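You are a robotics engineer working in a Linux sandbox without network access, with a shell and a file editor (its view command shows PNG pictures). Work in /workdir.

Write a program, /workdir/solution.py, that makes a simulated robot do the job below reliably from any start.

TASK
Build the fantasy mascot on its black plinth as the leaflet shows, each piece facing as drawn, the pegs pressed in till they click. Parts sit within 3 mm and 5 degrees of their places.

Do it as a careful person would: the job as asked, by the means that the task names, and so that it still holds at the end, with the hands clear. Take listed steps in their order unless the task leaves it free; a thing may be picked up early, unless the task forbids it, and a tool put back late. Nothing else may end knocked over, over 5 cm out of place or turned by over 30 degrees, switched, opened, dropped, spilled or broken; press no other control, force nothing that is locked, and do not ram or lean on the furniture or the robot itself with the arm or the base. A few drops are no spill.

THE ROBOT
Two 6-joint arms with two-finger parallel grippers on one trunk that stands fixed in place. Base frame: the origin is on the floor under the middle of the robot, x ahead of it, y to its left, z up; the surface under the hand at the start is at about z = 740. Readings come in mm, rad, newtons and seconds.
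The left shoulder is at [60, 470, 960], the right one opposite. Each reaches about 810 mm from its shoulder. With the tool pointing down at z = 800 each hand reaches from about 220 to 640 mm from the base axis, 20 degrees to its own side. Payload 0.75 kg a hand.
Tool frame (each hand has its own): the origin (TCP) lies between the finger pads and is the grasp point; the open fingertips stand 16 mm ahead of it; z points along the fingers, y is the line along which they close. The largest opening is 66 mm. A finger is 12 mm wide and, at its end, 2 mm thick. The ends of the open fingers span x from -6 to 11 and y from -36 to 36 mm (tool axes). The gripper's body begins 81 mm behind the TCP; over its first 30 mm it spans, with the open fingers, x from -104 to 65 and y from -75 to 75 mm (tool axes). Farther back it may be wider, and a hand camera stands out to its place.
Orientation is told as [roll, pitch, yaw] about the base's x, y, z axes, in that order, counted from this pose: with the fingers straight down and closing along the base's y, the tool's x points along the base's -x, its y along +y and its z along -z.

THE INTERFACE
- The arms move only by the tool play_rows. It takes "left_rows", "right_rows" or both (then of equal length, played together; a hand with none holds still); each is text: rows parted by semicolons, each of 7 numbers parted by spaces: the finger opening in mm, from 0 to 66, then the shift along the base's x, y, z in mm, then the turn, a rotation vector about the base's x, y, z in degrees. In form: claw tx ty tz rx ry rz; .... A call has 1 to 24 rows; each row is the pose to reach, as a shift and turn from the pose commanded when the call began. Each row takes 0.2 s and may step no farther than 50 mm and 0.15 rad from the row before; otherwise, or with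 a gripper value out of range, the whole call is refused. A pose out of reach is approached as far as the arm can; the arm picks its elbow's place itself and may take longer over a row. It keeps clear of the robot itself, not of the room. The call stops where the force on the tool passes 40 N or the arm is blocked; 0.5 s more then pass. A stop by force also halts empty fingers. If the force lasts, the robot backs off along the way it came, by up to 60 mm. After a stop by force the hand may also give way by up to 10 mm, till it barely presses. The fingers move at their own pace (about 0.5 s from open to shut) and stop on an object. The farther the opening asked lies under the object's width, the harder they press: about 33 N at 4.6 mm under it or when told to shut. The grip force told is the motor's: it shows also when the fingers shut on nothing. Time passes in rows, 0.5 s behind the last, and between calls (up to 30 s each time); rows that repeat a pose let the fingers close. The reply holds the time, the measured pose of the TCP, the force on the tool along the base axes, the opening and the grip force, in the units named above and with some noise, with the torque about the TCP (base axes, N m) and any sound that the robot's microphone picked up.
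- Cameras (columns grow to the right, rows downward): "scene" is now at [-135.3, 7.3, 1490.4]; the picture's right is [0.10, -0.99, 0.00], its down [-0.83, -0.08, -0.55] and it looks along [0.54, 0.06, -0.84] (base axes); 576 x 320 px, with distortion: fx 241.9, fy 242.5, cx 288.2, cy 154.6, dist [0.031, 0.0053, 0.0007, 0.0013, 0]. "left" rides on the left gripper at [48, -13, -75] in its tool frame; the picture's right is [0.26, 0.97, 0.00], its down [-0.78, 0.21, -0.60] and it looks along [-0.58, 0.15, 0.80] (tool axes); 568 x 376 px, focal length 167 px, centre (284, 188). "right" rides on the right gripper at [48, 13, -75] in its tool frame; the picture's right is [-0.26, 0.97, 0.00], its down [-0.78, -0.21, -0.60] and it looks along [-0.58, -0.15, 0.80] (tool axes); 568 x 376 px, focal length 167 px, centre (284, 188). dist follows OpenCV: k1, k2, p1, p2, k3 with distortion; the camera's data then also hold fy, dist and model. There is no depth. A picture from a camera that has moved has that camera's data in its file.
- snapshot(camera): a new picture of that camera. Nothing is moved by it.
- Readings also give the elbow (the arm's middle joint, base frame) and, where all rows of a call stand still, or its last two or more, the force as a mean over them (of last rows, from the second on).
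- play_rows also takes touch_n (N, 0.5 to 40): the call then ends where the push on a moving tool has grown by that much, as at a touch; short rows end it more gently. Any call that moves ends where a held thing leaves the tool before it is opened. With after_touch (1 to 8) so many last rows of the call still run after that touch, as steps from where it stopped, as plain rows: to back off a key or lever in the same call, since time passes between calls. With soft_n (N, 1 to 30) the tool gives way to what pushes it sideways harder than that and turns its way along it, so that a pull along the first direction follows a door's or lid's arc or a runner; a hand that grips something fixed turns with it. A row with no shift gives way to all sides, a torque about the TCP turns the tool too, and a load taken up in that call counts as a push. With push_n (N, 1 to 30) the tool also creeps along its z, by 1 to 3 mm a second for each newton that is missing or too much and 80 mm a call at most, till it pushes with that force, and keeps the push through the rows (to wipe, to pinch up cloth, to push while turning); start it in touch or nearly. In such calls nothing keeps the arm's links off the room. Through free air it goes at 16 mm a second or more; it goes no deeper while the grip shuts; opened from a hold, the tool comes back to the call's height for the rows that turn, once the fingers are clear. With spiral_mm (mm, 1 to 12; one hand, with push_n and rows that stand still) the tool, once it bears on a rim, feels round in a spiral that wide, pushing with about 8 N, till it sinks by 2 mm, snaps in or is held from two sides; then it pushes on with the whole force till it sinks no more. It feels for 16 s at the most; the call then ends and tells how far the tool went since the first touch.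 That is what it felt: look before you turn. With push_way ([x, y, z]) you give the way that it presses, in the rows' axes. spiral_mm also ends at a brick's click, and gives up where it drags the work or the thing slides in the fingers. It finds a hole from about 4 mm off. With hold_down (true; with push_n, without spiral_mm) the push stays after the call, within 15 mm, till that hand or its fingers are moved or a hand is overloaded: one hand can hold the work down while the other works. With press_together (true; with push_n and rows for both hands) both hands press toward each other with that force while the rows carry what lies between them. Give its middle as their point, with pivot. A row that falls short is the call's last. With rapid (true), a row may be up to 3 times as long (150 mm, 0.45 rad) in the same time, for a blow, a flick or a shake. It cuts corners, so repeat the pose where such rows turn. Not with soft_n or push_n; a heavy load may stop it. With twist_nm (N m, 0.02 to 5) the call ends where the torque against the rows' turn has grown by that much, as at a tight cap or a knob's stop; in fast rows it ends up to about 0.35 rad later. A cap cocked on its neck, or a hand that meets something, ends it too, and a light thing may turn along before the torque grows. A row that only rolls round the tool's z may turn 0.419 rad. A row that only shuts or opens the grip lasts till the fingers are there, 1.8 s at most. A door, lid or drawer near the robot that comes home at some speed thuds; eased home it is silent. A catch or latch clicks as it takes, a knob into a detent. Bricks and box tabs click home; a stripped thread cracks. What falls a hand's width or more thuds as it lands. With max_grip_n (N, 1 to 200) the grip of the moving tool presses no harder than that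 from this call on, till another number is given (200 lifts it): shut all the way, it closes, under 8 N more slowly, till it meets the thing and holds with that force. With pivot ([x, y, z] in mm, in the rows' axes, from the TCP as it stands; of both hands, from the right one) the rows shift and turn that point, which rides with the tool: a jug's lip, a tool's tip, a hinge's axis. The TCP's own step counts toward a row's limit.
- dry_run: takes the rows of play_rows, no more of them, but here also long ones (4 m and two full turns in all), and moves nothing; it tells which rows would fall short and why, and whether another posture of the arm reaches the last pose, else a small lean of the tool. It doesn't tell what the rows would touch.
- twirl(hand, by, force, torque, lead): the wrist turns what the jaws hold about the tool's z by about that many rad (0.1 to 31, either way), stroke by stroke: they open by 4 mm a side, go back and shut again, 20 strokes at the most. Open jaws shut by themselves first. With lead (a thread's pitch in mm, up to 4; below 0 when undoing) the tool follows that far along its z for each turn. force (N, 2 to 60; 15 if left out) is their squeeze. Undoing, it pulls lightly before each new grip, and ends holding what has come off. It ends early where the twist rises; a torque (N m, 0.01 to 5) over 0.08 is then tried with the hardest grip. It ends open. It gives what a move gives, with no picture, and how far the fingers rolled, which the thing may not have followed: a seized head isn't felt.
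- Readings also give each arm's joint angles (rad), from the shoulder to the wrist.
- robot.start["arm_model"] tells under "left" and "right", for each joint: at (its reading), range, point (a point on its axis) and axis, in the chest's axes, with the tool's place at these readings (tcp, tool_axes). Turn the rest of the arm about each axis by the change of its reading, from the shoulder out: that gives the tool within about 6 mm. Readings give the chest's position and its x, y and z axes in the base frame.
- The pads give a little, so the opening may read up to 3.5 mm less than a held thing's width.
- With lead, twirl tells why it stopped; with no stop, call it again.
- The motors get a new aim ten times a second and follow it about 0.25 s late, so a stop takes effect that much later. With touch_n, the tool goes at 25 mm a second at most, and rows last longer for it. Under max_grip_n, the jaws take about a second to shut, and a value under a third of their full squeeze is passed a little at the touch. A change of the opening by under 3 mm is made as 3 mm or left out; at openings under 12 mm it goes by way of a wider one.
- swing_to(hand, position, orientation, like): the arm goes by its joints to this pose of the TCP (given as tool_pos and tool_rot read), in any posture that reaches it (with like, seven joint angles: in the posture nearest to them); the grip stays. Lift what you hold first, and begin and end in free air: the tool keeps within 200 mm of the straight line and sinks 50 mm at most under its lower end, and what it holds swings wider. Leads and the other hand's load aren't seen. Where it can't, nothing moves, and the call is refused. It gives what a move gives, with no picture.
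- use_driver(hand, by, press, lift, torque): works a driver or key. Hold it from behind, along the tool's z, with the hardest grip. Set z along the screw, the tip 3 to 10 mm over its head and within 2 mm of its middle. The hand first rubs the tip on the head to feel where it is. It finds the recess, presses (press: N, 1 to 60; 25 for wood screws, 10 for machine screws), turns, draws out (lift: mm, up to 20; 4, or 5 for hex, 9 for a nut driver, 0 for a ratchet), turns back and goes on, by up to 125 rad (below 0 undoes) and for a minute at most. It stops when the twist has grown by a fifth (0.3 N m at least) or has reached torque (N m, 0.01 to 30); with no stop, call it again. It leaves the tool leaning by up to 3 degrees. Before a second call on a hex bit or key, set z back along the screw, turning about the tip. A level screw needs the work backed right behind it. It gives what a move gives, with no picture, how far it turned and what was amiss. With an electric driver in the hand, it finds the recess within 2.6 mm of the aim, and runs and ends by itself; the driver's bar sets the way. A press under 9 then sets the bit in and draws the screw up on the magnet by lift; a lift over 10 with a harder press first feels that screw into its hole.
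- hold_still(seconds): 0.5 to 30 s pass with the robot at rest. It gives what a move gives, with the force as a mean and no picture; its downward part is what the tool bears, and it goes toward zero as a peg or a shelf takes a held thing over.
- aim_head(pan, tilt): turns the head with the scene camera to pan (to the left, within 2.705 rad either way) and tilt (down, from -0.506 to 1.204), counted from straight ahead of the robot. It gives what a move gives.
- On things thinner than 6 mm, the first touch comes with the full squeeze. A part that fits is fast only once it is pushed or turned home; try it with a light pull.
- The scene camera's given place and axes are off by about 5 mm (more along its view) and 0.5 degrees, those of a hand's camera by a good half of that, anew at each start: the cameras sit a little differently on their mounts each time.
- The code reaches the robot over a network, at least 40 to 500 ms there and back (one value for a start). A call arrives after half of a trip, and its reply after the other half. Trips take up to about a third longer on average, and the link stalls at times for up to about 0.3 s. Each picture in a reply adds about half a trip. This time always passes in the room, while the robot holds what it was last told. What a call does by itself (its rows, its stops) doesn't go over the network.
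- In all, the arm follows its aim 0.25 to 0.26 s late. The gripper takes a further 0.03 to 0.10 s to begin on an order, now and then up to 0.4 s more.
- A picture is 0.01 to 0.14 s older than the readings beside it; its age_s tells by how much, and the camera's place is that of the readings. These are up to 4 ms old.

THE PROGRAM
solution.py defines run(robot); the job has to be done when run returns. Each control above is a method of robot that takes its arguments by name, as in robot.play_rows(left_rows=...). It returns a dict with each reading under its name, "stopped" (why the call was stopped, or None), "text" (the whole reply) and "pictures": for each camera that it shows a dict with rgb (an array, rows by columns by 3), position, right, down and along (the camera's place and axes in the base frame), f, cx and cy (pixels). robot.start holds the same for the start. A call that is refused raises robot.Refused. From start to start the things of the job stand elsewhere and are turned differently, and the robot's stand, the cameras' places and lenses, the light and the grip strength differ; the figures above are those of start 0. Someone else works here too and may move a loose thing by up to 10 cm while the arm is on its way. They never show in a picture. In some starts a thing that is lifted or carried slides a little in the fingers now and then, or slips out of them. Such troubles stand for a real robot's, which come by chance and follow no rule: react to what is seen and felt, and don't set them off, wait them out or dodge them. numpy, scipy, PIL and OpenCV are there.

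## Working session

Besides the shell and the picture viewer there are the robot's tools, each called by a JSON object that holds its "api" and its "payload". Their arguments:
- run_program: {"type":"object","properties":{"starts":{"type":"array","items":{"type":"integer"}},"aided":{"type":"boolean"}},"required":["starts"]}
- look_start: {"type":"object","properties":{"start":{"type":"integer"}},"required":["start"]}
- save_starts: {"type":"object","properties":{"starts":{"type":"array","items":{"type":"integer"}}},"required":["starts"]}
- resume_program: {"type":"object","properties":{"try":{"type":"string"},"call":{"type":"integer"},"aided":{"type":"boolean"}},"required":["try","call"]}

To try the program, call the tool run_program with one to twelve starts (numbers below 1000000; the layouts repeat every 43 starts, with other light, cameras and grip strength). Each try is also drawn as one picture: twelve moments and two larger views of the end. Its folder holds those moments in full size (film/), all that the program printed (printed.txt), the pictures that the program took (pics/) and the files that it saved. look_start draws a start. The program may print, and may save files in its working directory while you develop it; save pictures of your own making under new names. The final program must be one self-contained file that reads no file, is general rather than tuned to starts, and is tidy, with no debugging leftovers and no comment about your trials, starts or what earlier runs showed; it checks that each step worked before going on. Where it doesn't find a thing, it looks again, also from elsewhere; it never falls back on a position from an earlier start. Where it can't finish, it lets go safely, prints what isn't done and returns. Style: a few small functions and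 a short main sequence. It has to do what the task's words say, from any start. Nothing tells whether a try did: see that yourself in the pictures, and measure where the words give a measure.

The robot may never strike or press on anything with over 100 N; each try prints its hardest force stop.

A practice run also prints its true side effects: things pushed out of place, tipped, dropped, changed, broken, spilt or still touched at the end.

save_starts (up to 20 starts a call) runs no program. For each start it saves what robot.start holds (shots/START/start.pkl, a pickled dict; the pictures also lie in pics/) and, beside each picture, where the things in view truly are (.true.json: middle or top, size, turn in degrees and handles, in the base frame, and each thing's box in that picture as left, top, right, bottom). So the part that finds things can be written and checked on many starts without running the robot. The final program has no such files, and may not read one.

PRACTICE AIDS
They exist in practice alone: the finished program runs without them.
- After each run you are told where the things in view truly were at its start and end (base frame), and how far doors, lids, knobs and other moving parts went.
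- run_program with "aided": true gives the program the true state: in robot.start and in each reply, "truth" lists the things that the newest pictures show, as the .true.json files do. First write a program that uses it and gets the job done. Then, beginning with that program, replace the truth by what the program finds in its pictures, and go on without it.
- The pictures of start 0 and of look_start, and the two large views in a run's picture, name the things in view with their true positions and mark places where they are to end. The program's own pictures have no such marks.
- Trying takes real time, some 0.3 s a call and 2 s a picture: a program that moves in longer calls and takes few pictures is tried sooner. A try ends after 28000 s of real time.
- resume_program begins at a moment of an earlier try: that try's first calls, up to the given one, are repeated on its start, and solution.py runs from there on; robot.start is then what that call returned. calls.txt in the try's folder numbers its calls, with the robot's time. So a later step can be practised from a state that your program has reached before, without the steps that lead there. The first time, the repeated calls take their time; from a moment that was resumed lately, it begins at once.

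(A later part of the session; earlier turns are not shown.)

```bash
cd /workdir && cat src/k_move.py src/l_survey.py
```

```text
# ---------------------------------------------------------------- keeping clear


class Trouble(Exception):
    """A step did not work out."""


class Stopped(Trouble):
    """A move was cut short."""


def placed(T, balls):
    """Balls (x, y, z, radius) carried by poses."""
    centres = apply(T, balls[..., :3])
    return np.concatenate([centres, np.broadcast_to(balls[..., 3:], centres.shape[:-1] + (1,))], -1)


def padded_hand(opening):
    """The hand's balls with a margin that grows away from the fingertips."""
    balls = hand_balls(opening)
    balls[..., 3] += .035 * np.clip(10 - balls[..., 2], 0, 130)
    return balls


def forearm_balls(side, q):
    points = chain(side, q)[1]
    share = np.linspace(.15, 1, 6)[:, None]
    centres = points[..., 3:4, :] * (1 - share) + points[..., 2:3, :] * share
    return np.concatenate([centres, np.full_like(centres[..., :1], 38)], -1)


def trunk_gap(T):
    """How far a hand stays from the zone that the robot keeps free round its cart and its arms' feet."""
    x, y, z, radius = np.moveaxis(placed(T, np.r_[PALM, [[0, 0, 0, 20]]]), -1, 0)
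    sides = np.array([[x - 175, z - 833], [np.hypot(x - 14, np.abs(y) - 470) - 147, z - 889]])
    return (np.hypot(*np.maximum(sides, 0).swapaxes(0, 1)).min(0) - radius).min(-1) + 4


@lru_cache
def piece_balls(kind):
    points = cloud(kind, 3.)[0]
    points = points[np.unique(np.floor(points / (12 if kind == 'body' else 6)), axis=0, return_index=True)[1]]
    return np.c_[points, np.ones(len(points))]


def ball_skins(balls):
    skins = []
    for *centre, radius in balls:
        k = np.arange(int(min(8 + 4 * radius, 120))) + .5
        z = 1 - 2 * k / len(k)
        skins.append(centre + radius * np.c_[np.sqrt(1 - z * z) * np.cos(2.4 * k), np.sqrt(1 - z * z) * np.sin(2.4 * k), z])
    return np.vstack(skins)


class Obstacles:
    """The room as it is now, less some things and with some arms in it."""

    def __init__(self, world, without=(), arms=()):
        points = [thing.points() for thing in world.things[1:] if thing not in without]
        for arm in arms:
            points += [ball_skins(np.r_[placed(arm.tool, hand_balls(arm.claw if arm.load is None else arm.opening)),
                                        forearm_balls(arm.side, arm.q)])]
        self.tree = cKDTree(np.vstack(points + [world.clutter, np.zeros(3)]), balanced_tree=False)
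        self.solids = world.blocks() + [planes_of(leaflet_corners(world.leaflet))]

    def gaps(self, balls, limit, table=TABLE):
        """The least clearance of each set of balls, counted up to a limit."""
        centres, radii = balls[..., :3], balls[..., 3]
        gaps = centres[..., 2] - table
        for planes in self.solids:
            gaps = np.minimum(gaps, (centres @ planes[:, :3].T + planes[:, 3]).max(-1))
        for chosen in (radii < 6, (radii >= 6) & (radii < 20), radii >= 20):
            if chosen.any():
                near = self.tree.query(centres[chosen], distance_upper_bound=radii[chosen].max() + limit)[0]
                gaps[chosen] = np.minimum(gaps[chosen], near)
        return np.minimum((gaps - radii).min(-1), limit)

    def room(self, arm, q, limit=25):
        """The clearance of an arm and its load at joint angles."""
        T = chain(arm.side, q)[0]
        balls = padded_hand(arm.claw) if arm.load is None else np.r_[
            padded_hand(arm.opening), placed(arm.grip, piece_balls(arm.load.kind))]
        gaps = self.gaps(np.concatenate([placed(T, balls), forearm_balls(arm.side, q)], -2), limit)
        return np.minimum(gaps, 4 * trunk_gap(T))


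def effort(q, other):
    """About how many rows a move between joint angles takes."""
    return norm((q - other) * [11, 11, 9, 5, 5, 5])


def route(obstacles, arm, goal):
    """A free way in joint space: straight, over the top, or by a random detour. None if there is none."""
    start, rise = arm.q, np.array([0, -1., 0, 0, 0, 0])
    ends = obstacles.room(arm, np.array([start, goal]))
    ways = [[start, start + a * rise, goal + b * rise, goal] for a, b in product((0, .1, .22, .4, .7), repeat=2)]
    for _ in range(150):
        a, b = RANDOM.normal(size=(2, 6)) * [.2, .2, .2, .5, .4, .5] * RANDOM.uniform(.2, 1.3)
        ways.append([start, np.clip(start + a + .15 * rise, LOWEST, HIGHEST),
                     np.clip(goal + b + .15 * rise, LOWEST, HIGHEST), goal])
    for way in sorted(np.array(ways), key=lambda way: effort(way[1:], way[:-1]).sum()):
        for pace in (1.5, .25):
            steps = row_steps(arm.side, way, pace)
            tips = chain(arm.side, np.r_[[start], steps])[0][:, :3, 3]
            gone = np.cumsum(norm(np.diff(tips, axis=0)))
            needed = np.minimum(20, np.minimum(ends[0] + .2 * gone, ends[1] + .2 * (gone[-1] - gone)) - 4)
            if (obstacles.room(arm, steps) < needed).any():
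                break
        else:
            return way


# ---------------------------------------------------------------- steering the soft arms

STIFFNESS = np.array([85., 285, 255, 60, 90, 15])


def lead(side, q, motion):
    """By how much the aims must lead the joints to make up for sag and for friction against a motion."""
    T, points, axes = chain(side, q)
    elbow, wrist = points[..., 2, :], points[..., 3, :]
    masses = (1, 7.8, .8 * elbow + .2 * points[..., 0, :]), (2, 7.4, .4 * elbow + .6 * wrist), (
        5, 8.8, wrist + 110 * T[..., :3, 2] - 8 * T[..., :3, 0])
    load = sum(force / 1000 * (np.cross(middle[..., None, :] - points, -UP) * axes).sum(-1) * (np.arange(6) <= last)
               for last, force, middle in masses)
    band = np.array([2.7, 4, 7.7, 4.3, 3.5, 3.5]) + np.array([0, 1.25, 0, 0, 0, 0]) * np.abs(load)
    return (band * np.tanh(motion / .002) - np.array([0, 2.35, 2.2, 9, 2, 0]) * load) / 1000


def aims_along(arm, way, pace=1.):
    """The rows' aims that take an arm along a way of true joint angles."""
    dense = [np.linspace(a, b, 6)[1:] for a, b in zip(way, way[1:])]
    motion = np.repeat(np.diff(way, axis=0), 5, axis=0)
    dense = np.vstack(dense)
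    aims = dense - arm.offset + lead(arm.side, dense, motion) + arm.trim
    return row_steps(arm.side, np.r_[[arm.aim], aims], pace)


def follow(ways, pace=1., still=False, **options):
    """Moves arms along their ways. With still, the aims end where friction holds the joints best."""
    aims = {arm: aims_along(arm, way, pace) for arm, way in ways.items()}
    if still:
        for arm, way in ways.items():
            middle = way[-1] - arm.offset + lead(arm.side, way[-1], 0) + arm.trim
            aims[arm] = np.r_[aims[arm], [aims[arm][-1]] * 2, [middle]]
    reply = play(aims, rest=0 if still else 1, **options)
    for arm, way in ways.items(): note_move(arm, way, still)  # DEV
    if cut_short(reply):
        say('CUT', [line for line in reply['text'].split('\n') if 'row' in line])  # DEV
        for arm in ways:
            arm.resync()
        raise Stopped('the arm was stopped')
    return reply


def straight(arm, *poses):
    """The way on which the tool goes from pose to pose in straight lines."""
    way, here = [arm.q], arm.tool
    for T in poses:
        count = int(norm(T[:3, 3] - here[:3, 3]) / 15) + 1
        step = step_of(inv(here) @ T)
        way += list(joints_for(arm.side, here @ step_pose(np.linspace(0, 1, count + 1)[1:, None] * step)))
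        here = T
    if slack(np.array(way[1:])).min() < -.12 or np.abs(np.diff(way, axis=0)).max() > .6:
        raise Trouble('a pose is out of reach')
    return np.array(way)


def glide(arm, *poses, pace=.5, still=False, **options):
    return follow({arm: straight(arm, *poses)}, pace, still, **options)


def home(arm):
    return joints_for(arm.side, pose(spin(1, -.5) @ DOWN, [330, 480 * arm.side, 1010]))


def arm_balls(arm, q):
    return np.concatenate([placed(chain(arm.side, q)[0], hand_balls(66.)), forearm_balls(arm.side, q)], -2)


def between(balls, others):
    return (cdist(balls[:, :3], others[:, :3]) - balls[:, 3:] - others[:, 3]).min()


def make_room(world, arm, *postures):
    """Sends the other arm home if it is near where an arm has to go."""
    other = arm.other
    if min(between(arm_balls(arm, q), arm_balls(other, other.q)) for q in postures) < 70:
        travel(world, other, home(other))


def free_way(world, arm, goal):
    """A free way to joint angles; the other arm makes room if it has to."""
    way = route(Obstacles(world, [arm.load], [arm.other]), arm, goal)
    if way is None and effort(arm.other.q, home(arm.other)) > 1:
        aside = route(Obstacles(world, [arm.other.load], [arm]), arm.other, home(arm.other))
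        if aside is not None:
            follow({arm.other: aside})
            way = route(Obstacles(world, [arm.load], [arm.other]), arm, goal)
    if way is None:
        raise Trouble('there is no free way')
    return way


def travel(world, arm, goal, still=False):
    """Takes an arm to joint angles, more slowly after a stop."""
    arm.trim = np.zeros(6)
    try:
        follow({arm: free_way(world, arm, goal)}, still=still)
    except Stopped:
        follow({arm: free_way(world, arm, goal)}, .4, still)


def viewpoints(obstacles, arm, target, distances, lowest=.5, count=1500, room=18):
    """Free joint angles at which the camera has a point in the clear part of its picture, and the lines of sight."""
    bearing, height = RANDOM.uniform([-np.pi, np.sin(lowest)], [np.pi, 1], (count, 2)).T
    R = spin(2, bearing) @ spin(1, np.arccos(height)) @ DOWN @ spin(2, RANDOM.uniform(-np.pi, np.pi, count))
    sight = R @ unit(np.array([-.1, .05 * arm.side, 1]))
    eye = target - sight * RANDOM.uniform(*distances, (count, 1))
    q = joints_for(arm.side, pose(R, eye - R @ arm.lens[:3, 3]))
    keep = np.flatnonzero(slack(q) > .05)
    keep = keep[obstacles.room(arm, q[keep], room + 1) > room]
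    return q[keep], sight[keep]


def look_at(world, arms, target, distances, sights=()):
    """A picture of a point by the arm that gets there most easily, from another side than the given lines of sight."""
    options = []
    for arm in arms:
        q, sight = viewpoints(Obstacles(world, [arm.load]), arm, target, distances, .75)
        costs = effort(q, arm.q) + 4 * sight[:, 2] + sum(30 * np.maximum(.6 - norm(sight - old), 0) for old in sights)
        options += [(costs[i] + 3 * np.abs(q[i, 0]), arm, q[i]) for i in np.argsort(costs)[:3]]
    for _, arm, q in sorted(options, key=lambda option: option[0]):
        with suppress(Trouble):
            make_room(world, arm, q)
            travel(world, arm, q)
            return snapshot(world, arm.name)
# ---------------------------------------------------------------- getting to know the room


def overview(world):
    """Finds the plinth and the leaflet with the head's camera."""
    for arm in world.arms:
        arm.resync()
    follow({arm: np.array([arm.q, home(arm)]) for arm in world.arms})
    for pan, tilt in ((0, .75), (.15, .85), (-.15, .65)):
        world.robot.aim_head(pan=pan, tilt=tilt)
        view = snapshot(world, 'scene')
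        (plinth, plinth_score), (leaflet, leaflet_score) = find_plinth(view), find_leaflet(view)
        if min(plinth_score, leaflet_score) > .7:
            world.things, world.leaflet = [Thing('plinth', plinth)], leaflet
            return
    raise Trouble('the plinth or the leaflet is not to be seen')


def calibrate_arms(world):
    """Each hand looks at the plinth from postures that differ as much as they can."""
    sightings = []
    for arm in world.arms:
        visited = [arm.q]
        for _ in range(12):
            count = sum(s.view.arm is arm for s in sightings)
            if count == 7:
                break
            q, _ = viewpoints(Obstacles(world), arm, world.plinth.T[:3, 3], (230, 330) if count < 2 else (200, 300), .8)
            T = chain(arm.side, q)[0]
            q = q[(placed(T, hand_balls(66.))[..., 2].min(1) > 885) & (np.abs(q[:, [3, 5]]).max(1) < 2.2)]
            news = np.min([norm((q - old) * [3, 3, 3, 1, 1.5, .6]) for old in visited], 0)
            visited.append(q[np.argmax(news - .08 * effort(q, arm.q))])
            travel(world, arm, visited[-1])
            view = snapshot(world, arm.name)
            known = world.plinth.T
            world.plinth.T = find_plinth(view, known)[0]
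            found = sighting(view, world.plinth, (7, 7, 7, 7, 3.5, 3.5, 1, 1))
            world.plinth.T = known
            if found:
                sightings.append(found)
                errors = calibrate(world, sightings)
        else:
            raise Trouble('the %s hand could not be calibrated' % arm.name)
        travel(world, arm, home(arm))
    say('calibration', errors.round(1), [(arm.offset, arm.mount) for arm in world.arms], world.plinth.T)  # DEV
    return sightings


def sweep(world):
    """Pictures of the whole table: each hand scans its half, first across and then outward."""
    stations = [(430, y, .25, -np.pi / 2) for y in (580, 490, 400, 310, 220, 130)]
    stations += [(x, y, (x - 220) / 520, 0) for x, y in ((500, 170), (430, 150), (360, 150), (290, 150),
                                                        (290, 420), (370, 420), (450, 420), (520, 420))]
    views = []
    for x, y, tilt, roll in stations:
        ways = {}
        for arm in world.arms:
            obstacles = Obstacles(world, [arm.load])
            R = spin(1, -tilt) @ DOWN @ spin(2, roll * arm.side)
            q = joints_for(arm.side, pose(R, [[x - .3 * up, y * arm.side, 910 + up] for up in (0, 40, 80, 130)]))
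            q = q[slack(q) > 0]
            q = q[obstacles.room(arm, q) > 20]
            way = route(obstacles, arm, q[0]) if len(q) else None
            if way is not None:
                ways[arm] = way
        if ways:
            with suppress(Stopped):
                follow(ways)
            views += [snapshot(world, arm.name) for arm in ways]
    return views
```

```bash
cd /workdir && cat src/m_search.py src/n_grasp.py
```

```text
# ---------------------------------------------------------------- finding the pieces

PAINTS = ('purple', 'pink', 'yellow', 'orange', 'teal', 'green', 'red', 'blue')
STOCK = {'front leg': 2, 'hind leg': 2, 'spine': 5}
# Ground colour, size of its patch and kinds, in the order of the search.
SORTS = (('teal', 30, ['body']), ('green', 18, ['head']), ('pink', 18, ['left wing', 'right wing']),
         ('yellow', 14, ['neck']), ('orange', 14, ['hind leg']), ('pink', 14, ['tail']), ('purple', 14, ['front leg']),
         ('orange', 10, ['flame']), ('yellow', 8, ['spine']), ('blue', 10, ['left ear', 'right ear']),
         ('red', 10, ['left horn', 'right horn']))


def lacking(world, kind):
    return STOCK.get(kind, 1) - sum(thing.kind == kind for thing in world.things)


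def tint(colours):
    """Colours without their brightness."""
    colours = np.asarray(colours, np.float32)
    return colours / (colours.sum(-1, keepdims=True) + 20)


class Mask:
    """What a view shows of coloured things that are not yet accounted for."""

    def __init__(self, view):
        world = view.world
        self.view, self.front = view, view.front(world.things)
        self.open = self.front.copy()
        for thing in world.things[1:]:
            self.account_for(thing)
        painted = [box((-98, 60), (-33, 33), [0])]
        eye = apply(inv(world.plinth.T), view.C[:3, 3])
        painted += [box([np.sign(eye[0]) * 105], (-57, 57), (2, -24))] * int(abs(eye[0]) > 105)
        painted += [box((-107, 107), [np.sign(eye[1]) * 55], (2, -24))] * int(abs(eye[1]) > 55)
        for corners in [apply(world.plinth.T, area) for area in painted] + [leaflet_corners(world.leaflet)]:
            view.fill(self.open, corners, 0)
        image = view.level(1)
        mask = vivid(blur(image, .6))
        self.paint = shrink(grow(mask, 5), 5)
        self.paint[mask > 0] = norm(tint(image[mask > 0])[:, None] - tint([COLOUR[p] for p in PAINTS])).argmin(1) + 2

    def account_for(self, thing):
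        depth = np.full_like(self.front, 1e4)
        self.view.cover(depth, thing)
        self.open[depth < 1e4] = 0
        np.minimum(self.front, depth, out=self.front)

    def shows(self, points):
        """Which points lie in the open, and the paint that shows there: 0 for none, 1 for a dull one."""
        uv, depth = self.view.project(points)
        h, w = self.open.shape
        u, v = np.moveaxis(np.clip(uv.round(), 0, [w - 1, h - 1]).astype(int), -1, 0)
        return (depth > 30) & (u % (w - 1) > 0) & (v % (h - 1) > 0) & (self.open[v, u] > depth - 3), self.paint[v, u]

    def maps(self):
        """The distance from the patches with its slope, and their tints."""
        patches, mask = np.minimum(self.paint, 1), (self.paint > 1).astype(np.float32)
        outside, inside = (cv2.distanceTransform(m, cv2.DIST_L2, 3) for m in (1 - patches, patches))
        gap = blur(outside - inside + patches - .5, .8)
        tints = tint(blur(self.view.level(1) * mask[..., None], 2) / (blur(mask, 2)[..., None] + .01))
        return np.dstack([gap, *np.gradient(gap)[::-1]]).astype(np.float32), tints


def paint_shares(masks, points):
    """For points in the room, how well the views agree that they are coloured, and on which paint."""
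    hits = np.zeros((len(points), len(PAINTS) + 2), np.float32)
    for mask in masks:
        rays = mask.view.C[:3, 3] - points
        i = np.flatnonzero(norm(rays) < np.minimum(420, 2 * rays[:, 2]))
        seen, paint = mask.shows(points[i])
        hits[i[seen], paint[seen]] += 1
    looks = hits.sum(1) + .3
    return (looks > 2) * (1 - (hits[:, 0] + .3) / looks), hits[:, 2:] / looks[:, None]


def find_clutter(world, masks):
    """Points that are coloured in nearly all views and that have support."""
    points, grid = [], table_grid(3., TABLE)
    heights = np.min([(grid @ planes[:, :3].T + planes[:, 3]).max(-1) for planes in world.blocks()], 0)
    support, decks = heights > 5, heights < 5
    for z in range(745, 860, 7):
        grid[..., 2] = z
        tested = support | decks if DECK < z < DECK + 15 else support & (~decks | (z > DECK))
        solid = np.zeros(grid.shape[:2], np.uint8)
        solid[tested] = paint_shares(masks, grid[tested])[0] > .6
        points.append(grid[solid > 0])
        support = support if z < 750 else grow(solid, 7) > 0
    return np.vstack(points)


def densest(points, shares, size):
    """The middle of the strongest patch of about a size among weighted points, and its strength."""
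    if not shares.any():
        return None, 0
    picks = points[RANDOM.choice(len(points), 150, p=shares / shares.sum())]
    for _ in range(3):
        pull = np.exp(-cdist(picks, points[shares > 0], 'sqeuclidean') / (2 * size ** 2)) * shares[shares > 0]
        picks = pull @ points[shares > 0] / (pull.sum(1, keepdims=True) + 1e-9)
    return picks[pull.sum(1).argmax()], pull.sum(1).max()


@lru_cache
def sketch(kind):
    """A few rings of points round a piece's middle, their normals and their mean tints."""
    part = part_of(kind)
    grid = skin(part, np.linspace(0, 1, 28)[:, None], np.linspace(0, part['repeats'], 25)[None] - part['repeats'] / 48)
    points, normals = (a.reshape(27, 24, 3)[[0, 3, 6, 9, 13, 17, 20, 23, 26], ::2].reshape(-1, 3) for a in facets(grid))
    fine, _, colours = cloud(kind, 1.5)
    near = cKDTree(fine).query(points, 40)[1]
    coloured = vivid(colours[None])[0][near][..., None]
    tints = tint((colours[near] * coloured).sum(1) / (coloured.sum(1) + .01))
    return (points - middle_of(kind)).astype(np.float32), unit(normals).astype(np.float32), tints


@lru_cache
def hull_of(kind):
    points = cloud(kind, 4.)[0] - middle_of(kind)
    return points[ConvexHull(points).vertices]


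@lru_cache
def rest_attitudes(kind):
    """Orientations in which a piece can lie or stand."""
    faces = ConvexHull(hull_of(kind)).equations
    ups = [UP]
    for down in faces[np.argsort(-faces[:, 3]), :3]:
        if len(ups) < 6 and max(np.array(ups) @ -down) < .8:
            ups.append(-down)
    lying = [Rotation.align_vectors([UP], [up])[0].as_matrix() for up in ups]
    return (spin(2, np.arange(16) * np.pi / 8)[:, None] @ np.array(lying)).reshape(-1, 3, 3)


def trace(kind, masks, maps, R, p, level):
    """How badly poses of a piece's middle match the coloured patches, and steps toward a better match."""
    points, normals, tints = sketch(kind)
    arms, normals = (a @ np.swapaxes(R, 1, 2).astype(np.float32) for a in (points, normals))
    costs, rows = 0, []
    for mask, (gaps, colours) in zip(masks, maps):
        C = mask.view.C.astype(np.float32)
        rays = arms + (p - C[:3, 3])[:, None].astype(np.float32)
        X = rays @ C[:3, :3]
        facing = ((rays * normals).sum(2) < 0).reshape(-1, 9, 12)
        rim = (facing & ~(np.roll(facing, 1, 2) & np.roll(facing, -1, 2))).reshape(X.shape[:2])
        depth = np.maximum(X[..., 2:], 5)
        uv = (X[..., :2] / depth * mask.view.f + mask.view.centre - .5).astype(np.float32)
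        gap, front, colour = (cv2.remap(a, uv, None, cv2.INTER_LINEAR) for a in (gaps, mask.open, colours))
        seen, slope, gap = front > X[..., 2] - 3, gap[..., 1:], gap[..., 0] * depth[..., 0] / mask.view.f
        gap = np.where(gap > 0, gap, np.minimum(gap + .7, 0) * rim)
        off = np.minimum(((colour - tints) ** 2).sum(2) * 120, 6) * facing.reshape(gap.shape)
        costs += np.where(seen, np.clip(gap, -4, 7) ** 2 + off, 6).mean(1) / len(masks)
        slope = np.dstack([slope, -(slope * X[..., :2] / depth).sum(2)]) @ C[:3, :3].T
        trust = seen * (rim | (gap > 0)) / np.sqrt(1 + (gap / np.where(gap > 0, 6, 3)) ** 2)
        rows.append(np.dstack([slope, np.cross(arms, slope), gap]) * trust[..., None])
    rows = np.concatenate(rows, 1).astype(np.float32)
    H = np.swapaxes(rows, 1, 2) @ rows
    damping = weight(.5, 1 / length_of(kind)) + np.diag([0, 0, 0, 1e9, 1e9, 0]) * level
    return costs, -np.linalg.solve(H[:, :6, :6] + damping, H[:, :6, 6:])[..., 0]


def guesses(kind, masks, maps, place, level):
    """Poses of a piece near a place that match the patches; with level, only poses of rest."""
    R = rest_attitudes(kind) if level else np.r_[rest_attitudes(kind), Rotation.random(70, RANDOM).as_matrix()]
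    p = place + RANDOM.normal(size=(len(R), 3)) * length_of(kind) * .04
    for breadth in (100, 100, 50, 30, 20, 12, 4) if level else (170, 170, 100, 70, 50, 40, 30, 25, 20, 8):
        lowest = p[:, 2] + (R[:, 2] @ hull_of(kind).T).min(1)
        p[:, 2] += np.clip(lowest, TABLE - 2, DECK + 2) - lowest
        costs, steps = trace(kind, masks, maps, R, p, level)
        order, best = np.argsort(costs), []
        while len(order) and len(best) < breadth:
            best.append(order[0])
            order = order[(R[order] * R[order[0]]).sum((1, 2)) < 1 + 2 * np.cos(.35)]
        R, p = turn(1.3 * steps[best, 3:]) @ R[best], p[best] + 1.3 * steps[best, :3]
    return pose(R, p - R @ middle_of(kind))[costs[best] < min(1.5 * costs.min() + 1.5, 8)]


def best_views(masks, place, count):
    """The masks that show a place best: unhidden, near and from different sides; and how near each one is worth."""
    around = place + box((-20, 0, 20), (-20, 0, 20), (4, 14))
    rays = place - np.array([mask.view.C[:3, 3] for mask in masks])
    worth = np.array([mask.shows(around)[0].mean() ** 2 for mask in masks]) / norm(rays)
    chosen = {}
    while len(chosen) < count and worth.max() > 4e-4:
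        chosen[masks[worth.argmax()]] = 1 / worth.max()
        worth = worth * np.minimum(norm(unit(rays) - unit(rays[worth.argmax()])) * 2.5, 1)
    return chosen


def stands_out(thing, masks):
    """Whether a piece rests on something and covers patches that nothing else accounts for."""
    points = apply(thing.T, sketch(thing.kind)[0] * .85 + middle_of(thing.kind))
    shares = [np.mean(np.logical_and(*mask.shows(points))) for mask in masks]
    thing.shares = np.round(shares, 2)  # DEV
    return TABLE - 6 < thing.points(4.)[:, 2].min() < DECK + 5 and max(shares) > .6


def twin(thing):
    """The mirrored kind of piece, lying as nearly as it can like this one."""
    side, name = thing.kind.split()
    flat = np.linalg.svd(sketch(thing.kind)[0], full_matrices=False)[2][2]
    mirror = pose(np.eye(3) - 2 * np.outer(flat, flat), 2 * flat * (flat @ middle_of(thing.kind)))
    return Thing(('left ' if side == 'right' else 'right ') + name, thing.T @ mirror @ np.diag([1, -1, 1, 1]))


def identify(kinds, masks, place):
    """The piece of one of these kinds that best explains the patch at a place; None if none does."""
    views, fronts, maps = zip(*[(mask.view, mask.front, mask.maps()) for mask in masks])
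    things = [Thing(kind, T) for kind in kinds for level in (True, False)
              for T in guesses(kind, masks, maps, place, level)]
    grain = 1 + length_of(kinds[0]) / 80
    for grains, kept in (([1.2] * 3, 3), ([1.2, 1, .8], 1), ([1.2, 1.2, 1, 1, .8, .8], 1)):
        misfits = np.array([fit([[thing]], views, [(10, .3)], grain * np.array(grains), (1.8, .006), fronts).misfit[0]
                            + (not stands_out(thing, masks)) for thing in things])
        say('   ', place.round(), [(things[i].kind, round(float(misfits[i]), 2)) for i in np.argsort(misfits)[:3]]) if kept == 1 else 0  # DEV
        things = [things[i] for i in np.argsort(misfits)[:kept] if misfits[i] < min(.85, misfits.min() + .25)]
        if len(things) == 1 and len(kinds) == 2 and len(grains) == 3:
            things.append(twin(things[0]))
    return things[0] if things and misfits.min() < .4 else None


def look_closely(world, masks, place, size, count=3):
    """Takes pictures of a place till there are enough near ones, and returns the best masks of it."""
    near = 125 + 2.5 * size
    for _ in range(count):
        good = [mask for mask, worth in best_views(masks, place, count).items() if worth < 1.25 * near]
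        if len(good) < count and world.robot:
            sights = [unit(place - mask.view.C[:3, 3]) for mask in good]
            view = look_at(world, world.arms, place, (near - 25, near), sights)
            masks += [Mask(view)] if view else []
    return list(best_views(masks, place, 4))


def take_stock(world, views):
    """Finds the pieces that the world lacks, the large ones first."""
    masks = [Mask(view) for view in views]
    world.clutter = find_clutter(world, masks)
    for paint, size, kinds in 2 * SORTS:
        tried = [np.zeros(3)]
        while any(lacking(world, kind) for kind in kinds) and len(tried) < 4 + STOCK.get(kinds[0], len(kinds)):
            solid, shares = paint_shares(masks, world.clutter)
            world.clutter, shares = world.clutter[solid > .5], shares[solid > .5, PAINTS.index(paint)]
            place, strength = densest(world.clutter, shares * (cdist(world.clutter, tried).min(1) > 1.5 * size), size)
            if strength < 2:
                break
            tried.append(place)
            chosen = look_closely(world, masks, place, size)
            say(paint, round(strength, 1), np.round(list(best_views(masks, place, 4).values())))  # DEV
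            thing = chosen and identify([kind for kind in kinds if lacking(world, kind)], chosen, place)
            if thing:
                world.things.append(thing)
                world.clutter = world.clutter[cKDTree(thing.points()).query(world.clutter)[0] > 6]
                for mask in masks:
                    mask.account_for(thing)
# ---------------------------------------------------------------- ways to hold a piece

PAD_MIDDLE = 4.


class Grasps(namedtuple('Grasps', 'G width passage wedge cost')):
    """Poses of the tool in a piece's frame, the widths held, the widths that the fingers pass,
    how much the width grows if the fingers slide down, and their drawbacks."""

    def take(self, chosen):
        return Grasps(*(field[chosen] for field in self))

    def plus(self, cost):
        return self._replace(cost=self.cost + cost).take(np.isfinite(cost))

    def varied(self, count):
        """The best grasps, no two of them alike."""
        marks = np.c_[self.G[:, :3, 3] / 7, self.G[:, :3, :3].reshape(-1, 9) / .45]
        order, chosen = np.argsort(self.cost), []
        while len(order) and len(chosen) < count:
            chosen.append(order[0])
            order = order[norm(marks[order] - marks[order[0]]) > 1]
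        return self.take(np.array(chosen, int))


def stations(kind):
    """Frames along a piece and its pegs: z runs along it, y is a line for the fingers to close on."""
    part = part_of(kind)
    rings = skin(part, np.linspace(0, 1, 200)[:, None], np.arange(4) * part['repeats'] / 4)
    line, wide = rings[:, ::2].mean(1), max(rings[100, :2] - rings[100, 2:], key=norm)
    length = np.r_[0, np.cumsum(norm(np.diff(line, axis=0)))]
    frames = []
    for i in np.searchsorted(length, np.arange(4, length[-1] - 4, 3 + length[-1] / 25)):
        along = unit(line[i + 1] - line[i - 1])
        for z in [along] + [UP] * int(.5 < along[2] < .97):
            y = unit(np.cross(z, wide))
            frames += list(pose(np.c_[np.cross(y, z), y, z] @ spin(2, np.arange(12) * np.pi / 12), line[i]))
    for x, y, root, tip, _ in part.get('pegs', ()):
        frames += [pose(spin(2, k * np.pi / 2), [x, y, z]) for k in range(2) for z in np.linspace(root, tip, 9)[4:7]]
    return frames


def pad_spots(margin):
    """Points (x, how far it lies back, z) of a finger's inner face, with a margin round it."""
    z = np.r_[16 + margin, 14, 12, 10, 8, 6, 4, 1, -2, -6:-60:-5]
    x0, x1, back, _ = finger_section(z)
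    return np.vstack([np.c_[x0 - margin + (x1 - x0 + 2 * margin) * k, back, z] for k in np.linspace(0, 1, 7)])


def relief(points, cell, places):
    """How far points stand out along +y and along -y at places (x, z)."""
    size = int(240 / cell)
    u, v = np.clip(points[:, ::2] / cell + size / 2 + .5, 0, size - 1).astype(int).T
    maps = np.full((2, size * size), -9, np.float32)
    for side, image in zip((1, -1), maps):
        np.maximum.at(image, v * size + u, side * points[:, 1].astype(np.float32))
    places = (places / cell + size / 2).astype(np.float32)
    return np.array([cv2.remap(image.reshape(size, size), places, None, cv2.INTER_LINEAR) for image in maps])


@lru_cache
def grasps_of(kind):
    """All grasps in which the pads meet a piece squarely."""
    step = 2. if length_of(kind) > 150 else 1.
    angles, depths = np.array(list(product(np.arange(24) * np.pi / 12, (13, 10.5, 7, 2)))).T
    tools = pose(spin(1, angles)) @ pose(p=np.c_[-PAD_MIDDLE + 0 * depths, 0 * depths, -depths])
    spots = np.r_[pad_spots(0), pad_spots(2.5)]
    places, found = apply(tools, spots)[..., ::2], []
    for frame in stations(kind):
        lower = places[:, :len(spots) // 2] - 5 * frame[2, :3:2]
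        heights, below = np.split(relief(apply(inv(frame), cloud(kind, step)[0]), 1.3 * step, np.hstack([places, lower])),
                                  [len(spots)], 2)
        pad, around = np.split(heights - spots[:, 1], 2, 2)
        reach = pad.max(2)
        shares = np.maximum(pad - reach[..., None] + .4, 0)
        touch = shares @ pad_spots(0) / shares.sum(2, keepdims=True)
        width, middle = reach.sum(0), (reach[0] - reach[1]) / 2
        passage = 2 * np.maximum(heights[0].max(1) - middle, heights[1].max(1) + middle)
        cost = (np.maximum(around.max(2) - reach, 0) ** 2).sum(0) + (norm(touch[0] - touch[1]) / (2 + width / 8)) ** 2
        cost += (np.maximum(np.abs(touch[..., 2].mean(0) - 3) - 4, 0) / 7) ** 2 + (np.maximum(8 - width, 0) / 3) ** 2
        wedge = ((below - pad_spots(0)[:, 1]).max(2).sum(0) - width) / 5
        G = frame @ tools @ pose(p=np.outer(middle, [0, 1, 0]))
        found.append([a[(cost < 3) & (passage < 62)] for a in (G, width, passage, wedge, cost)])
    grasps = join(*found)
    tips = apply(inv(grasps.G), hull_of(kind)[::3] + middle_of(kind))
    grasps = grasps.take(~((tips[..., 2] < -60) & (np.abs(tips[..., 0]) < 70)).any(1))
    flipped = grasps._replace(G=grasps.G @ pose(spin(2, np.pi), [2 * PAD_MIDDLE, 0, 0]))
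    return join(grasps, flipped)
```

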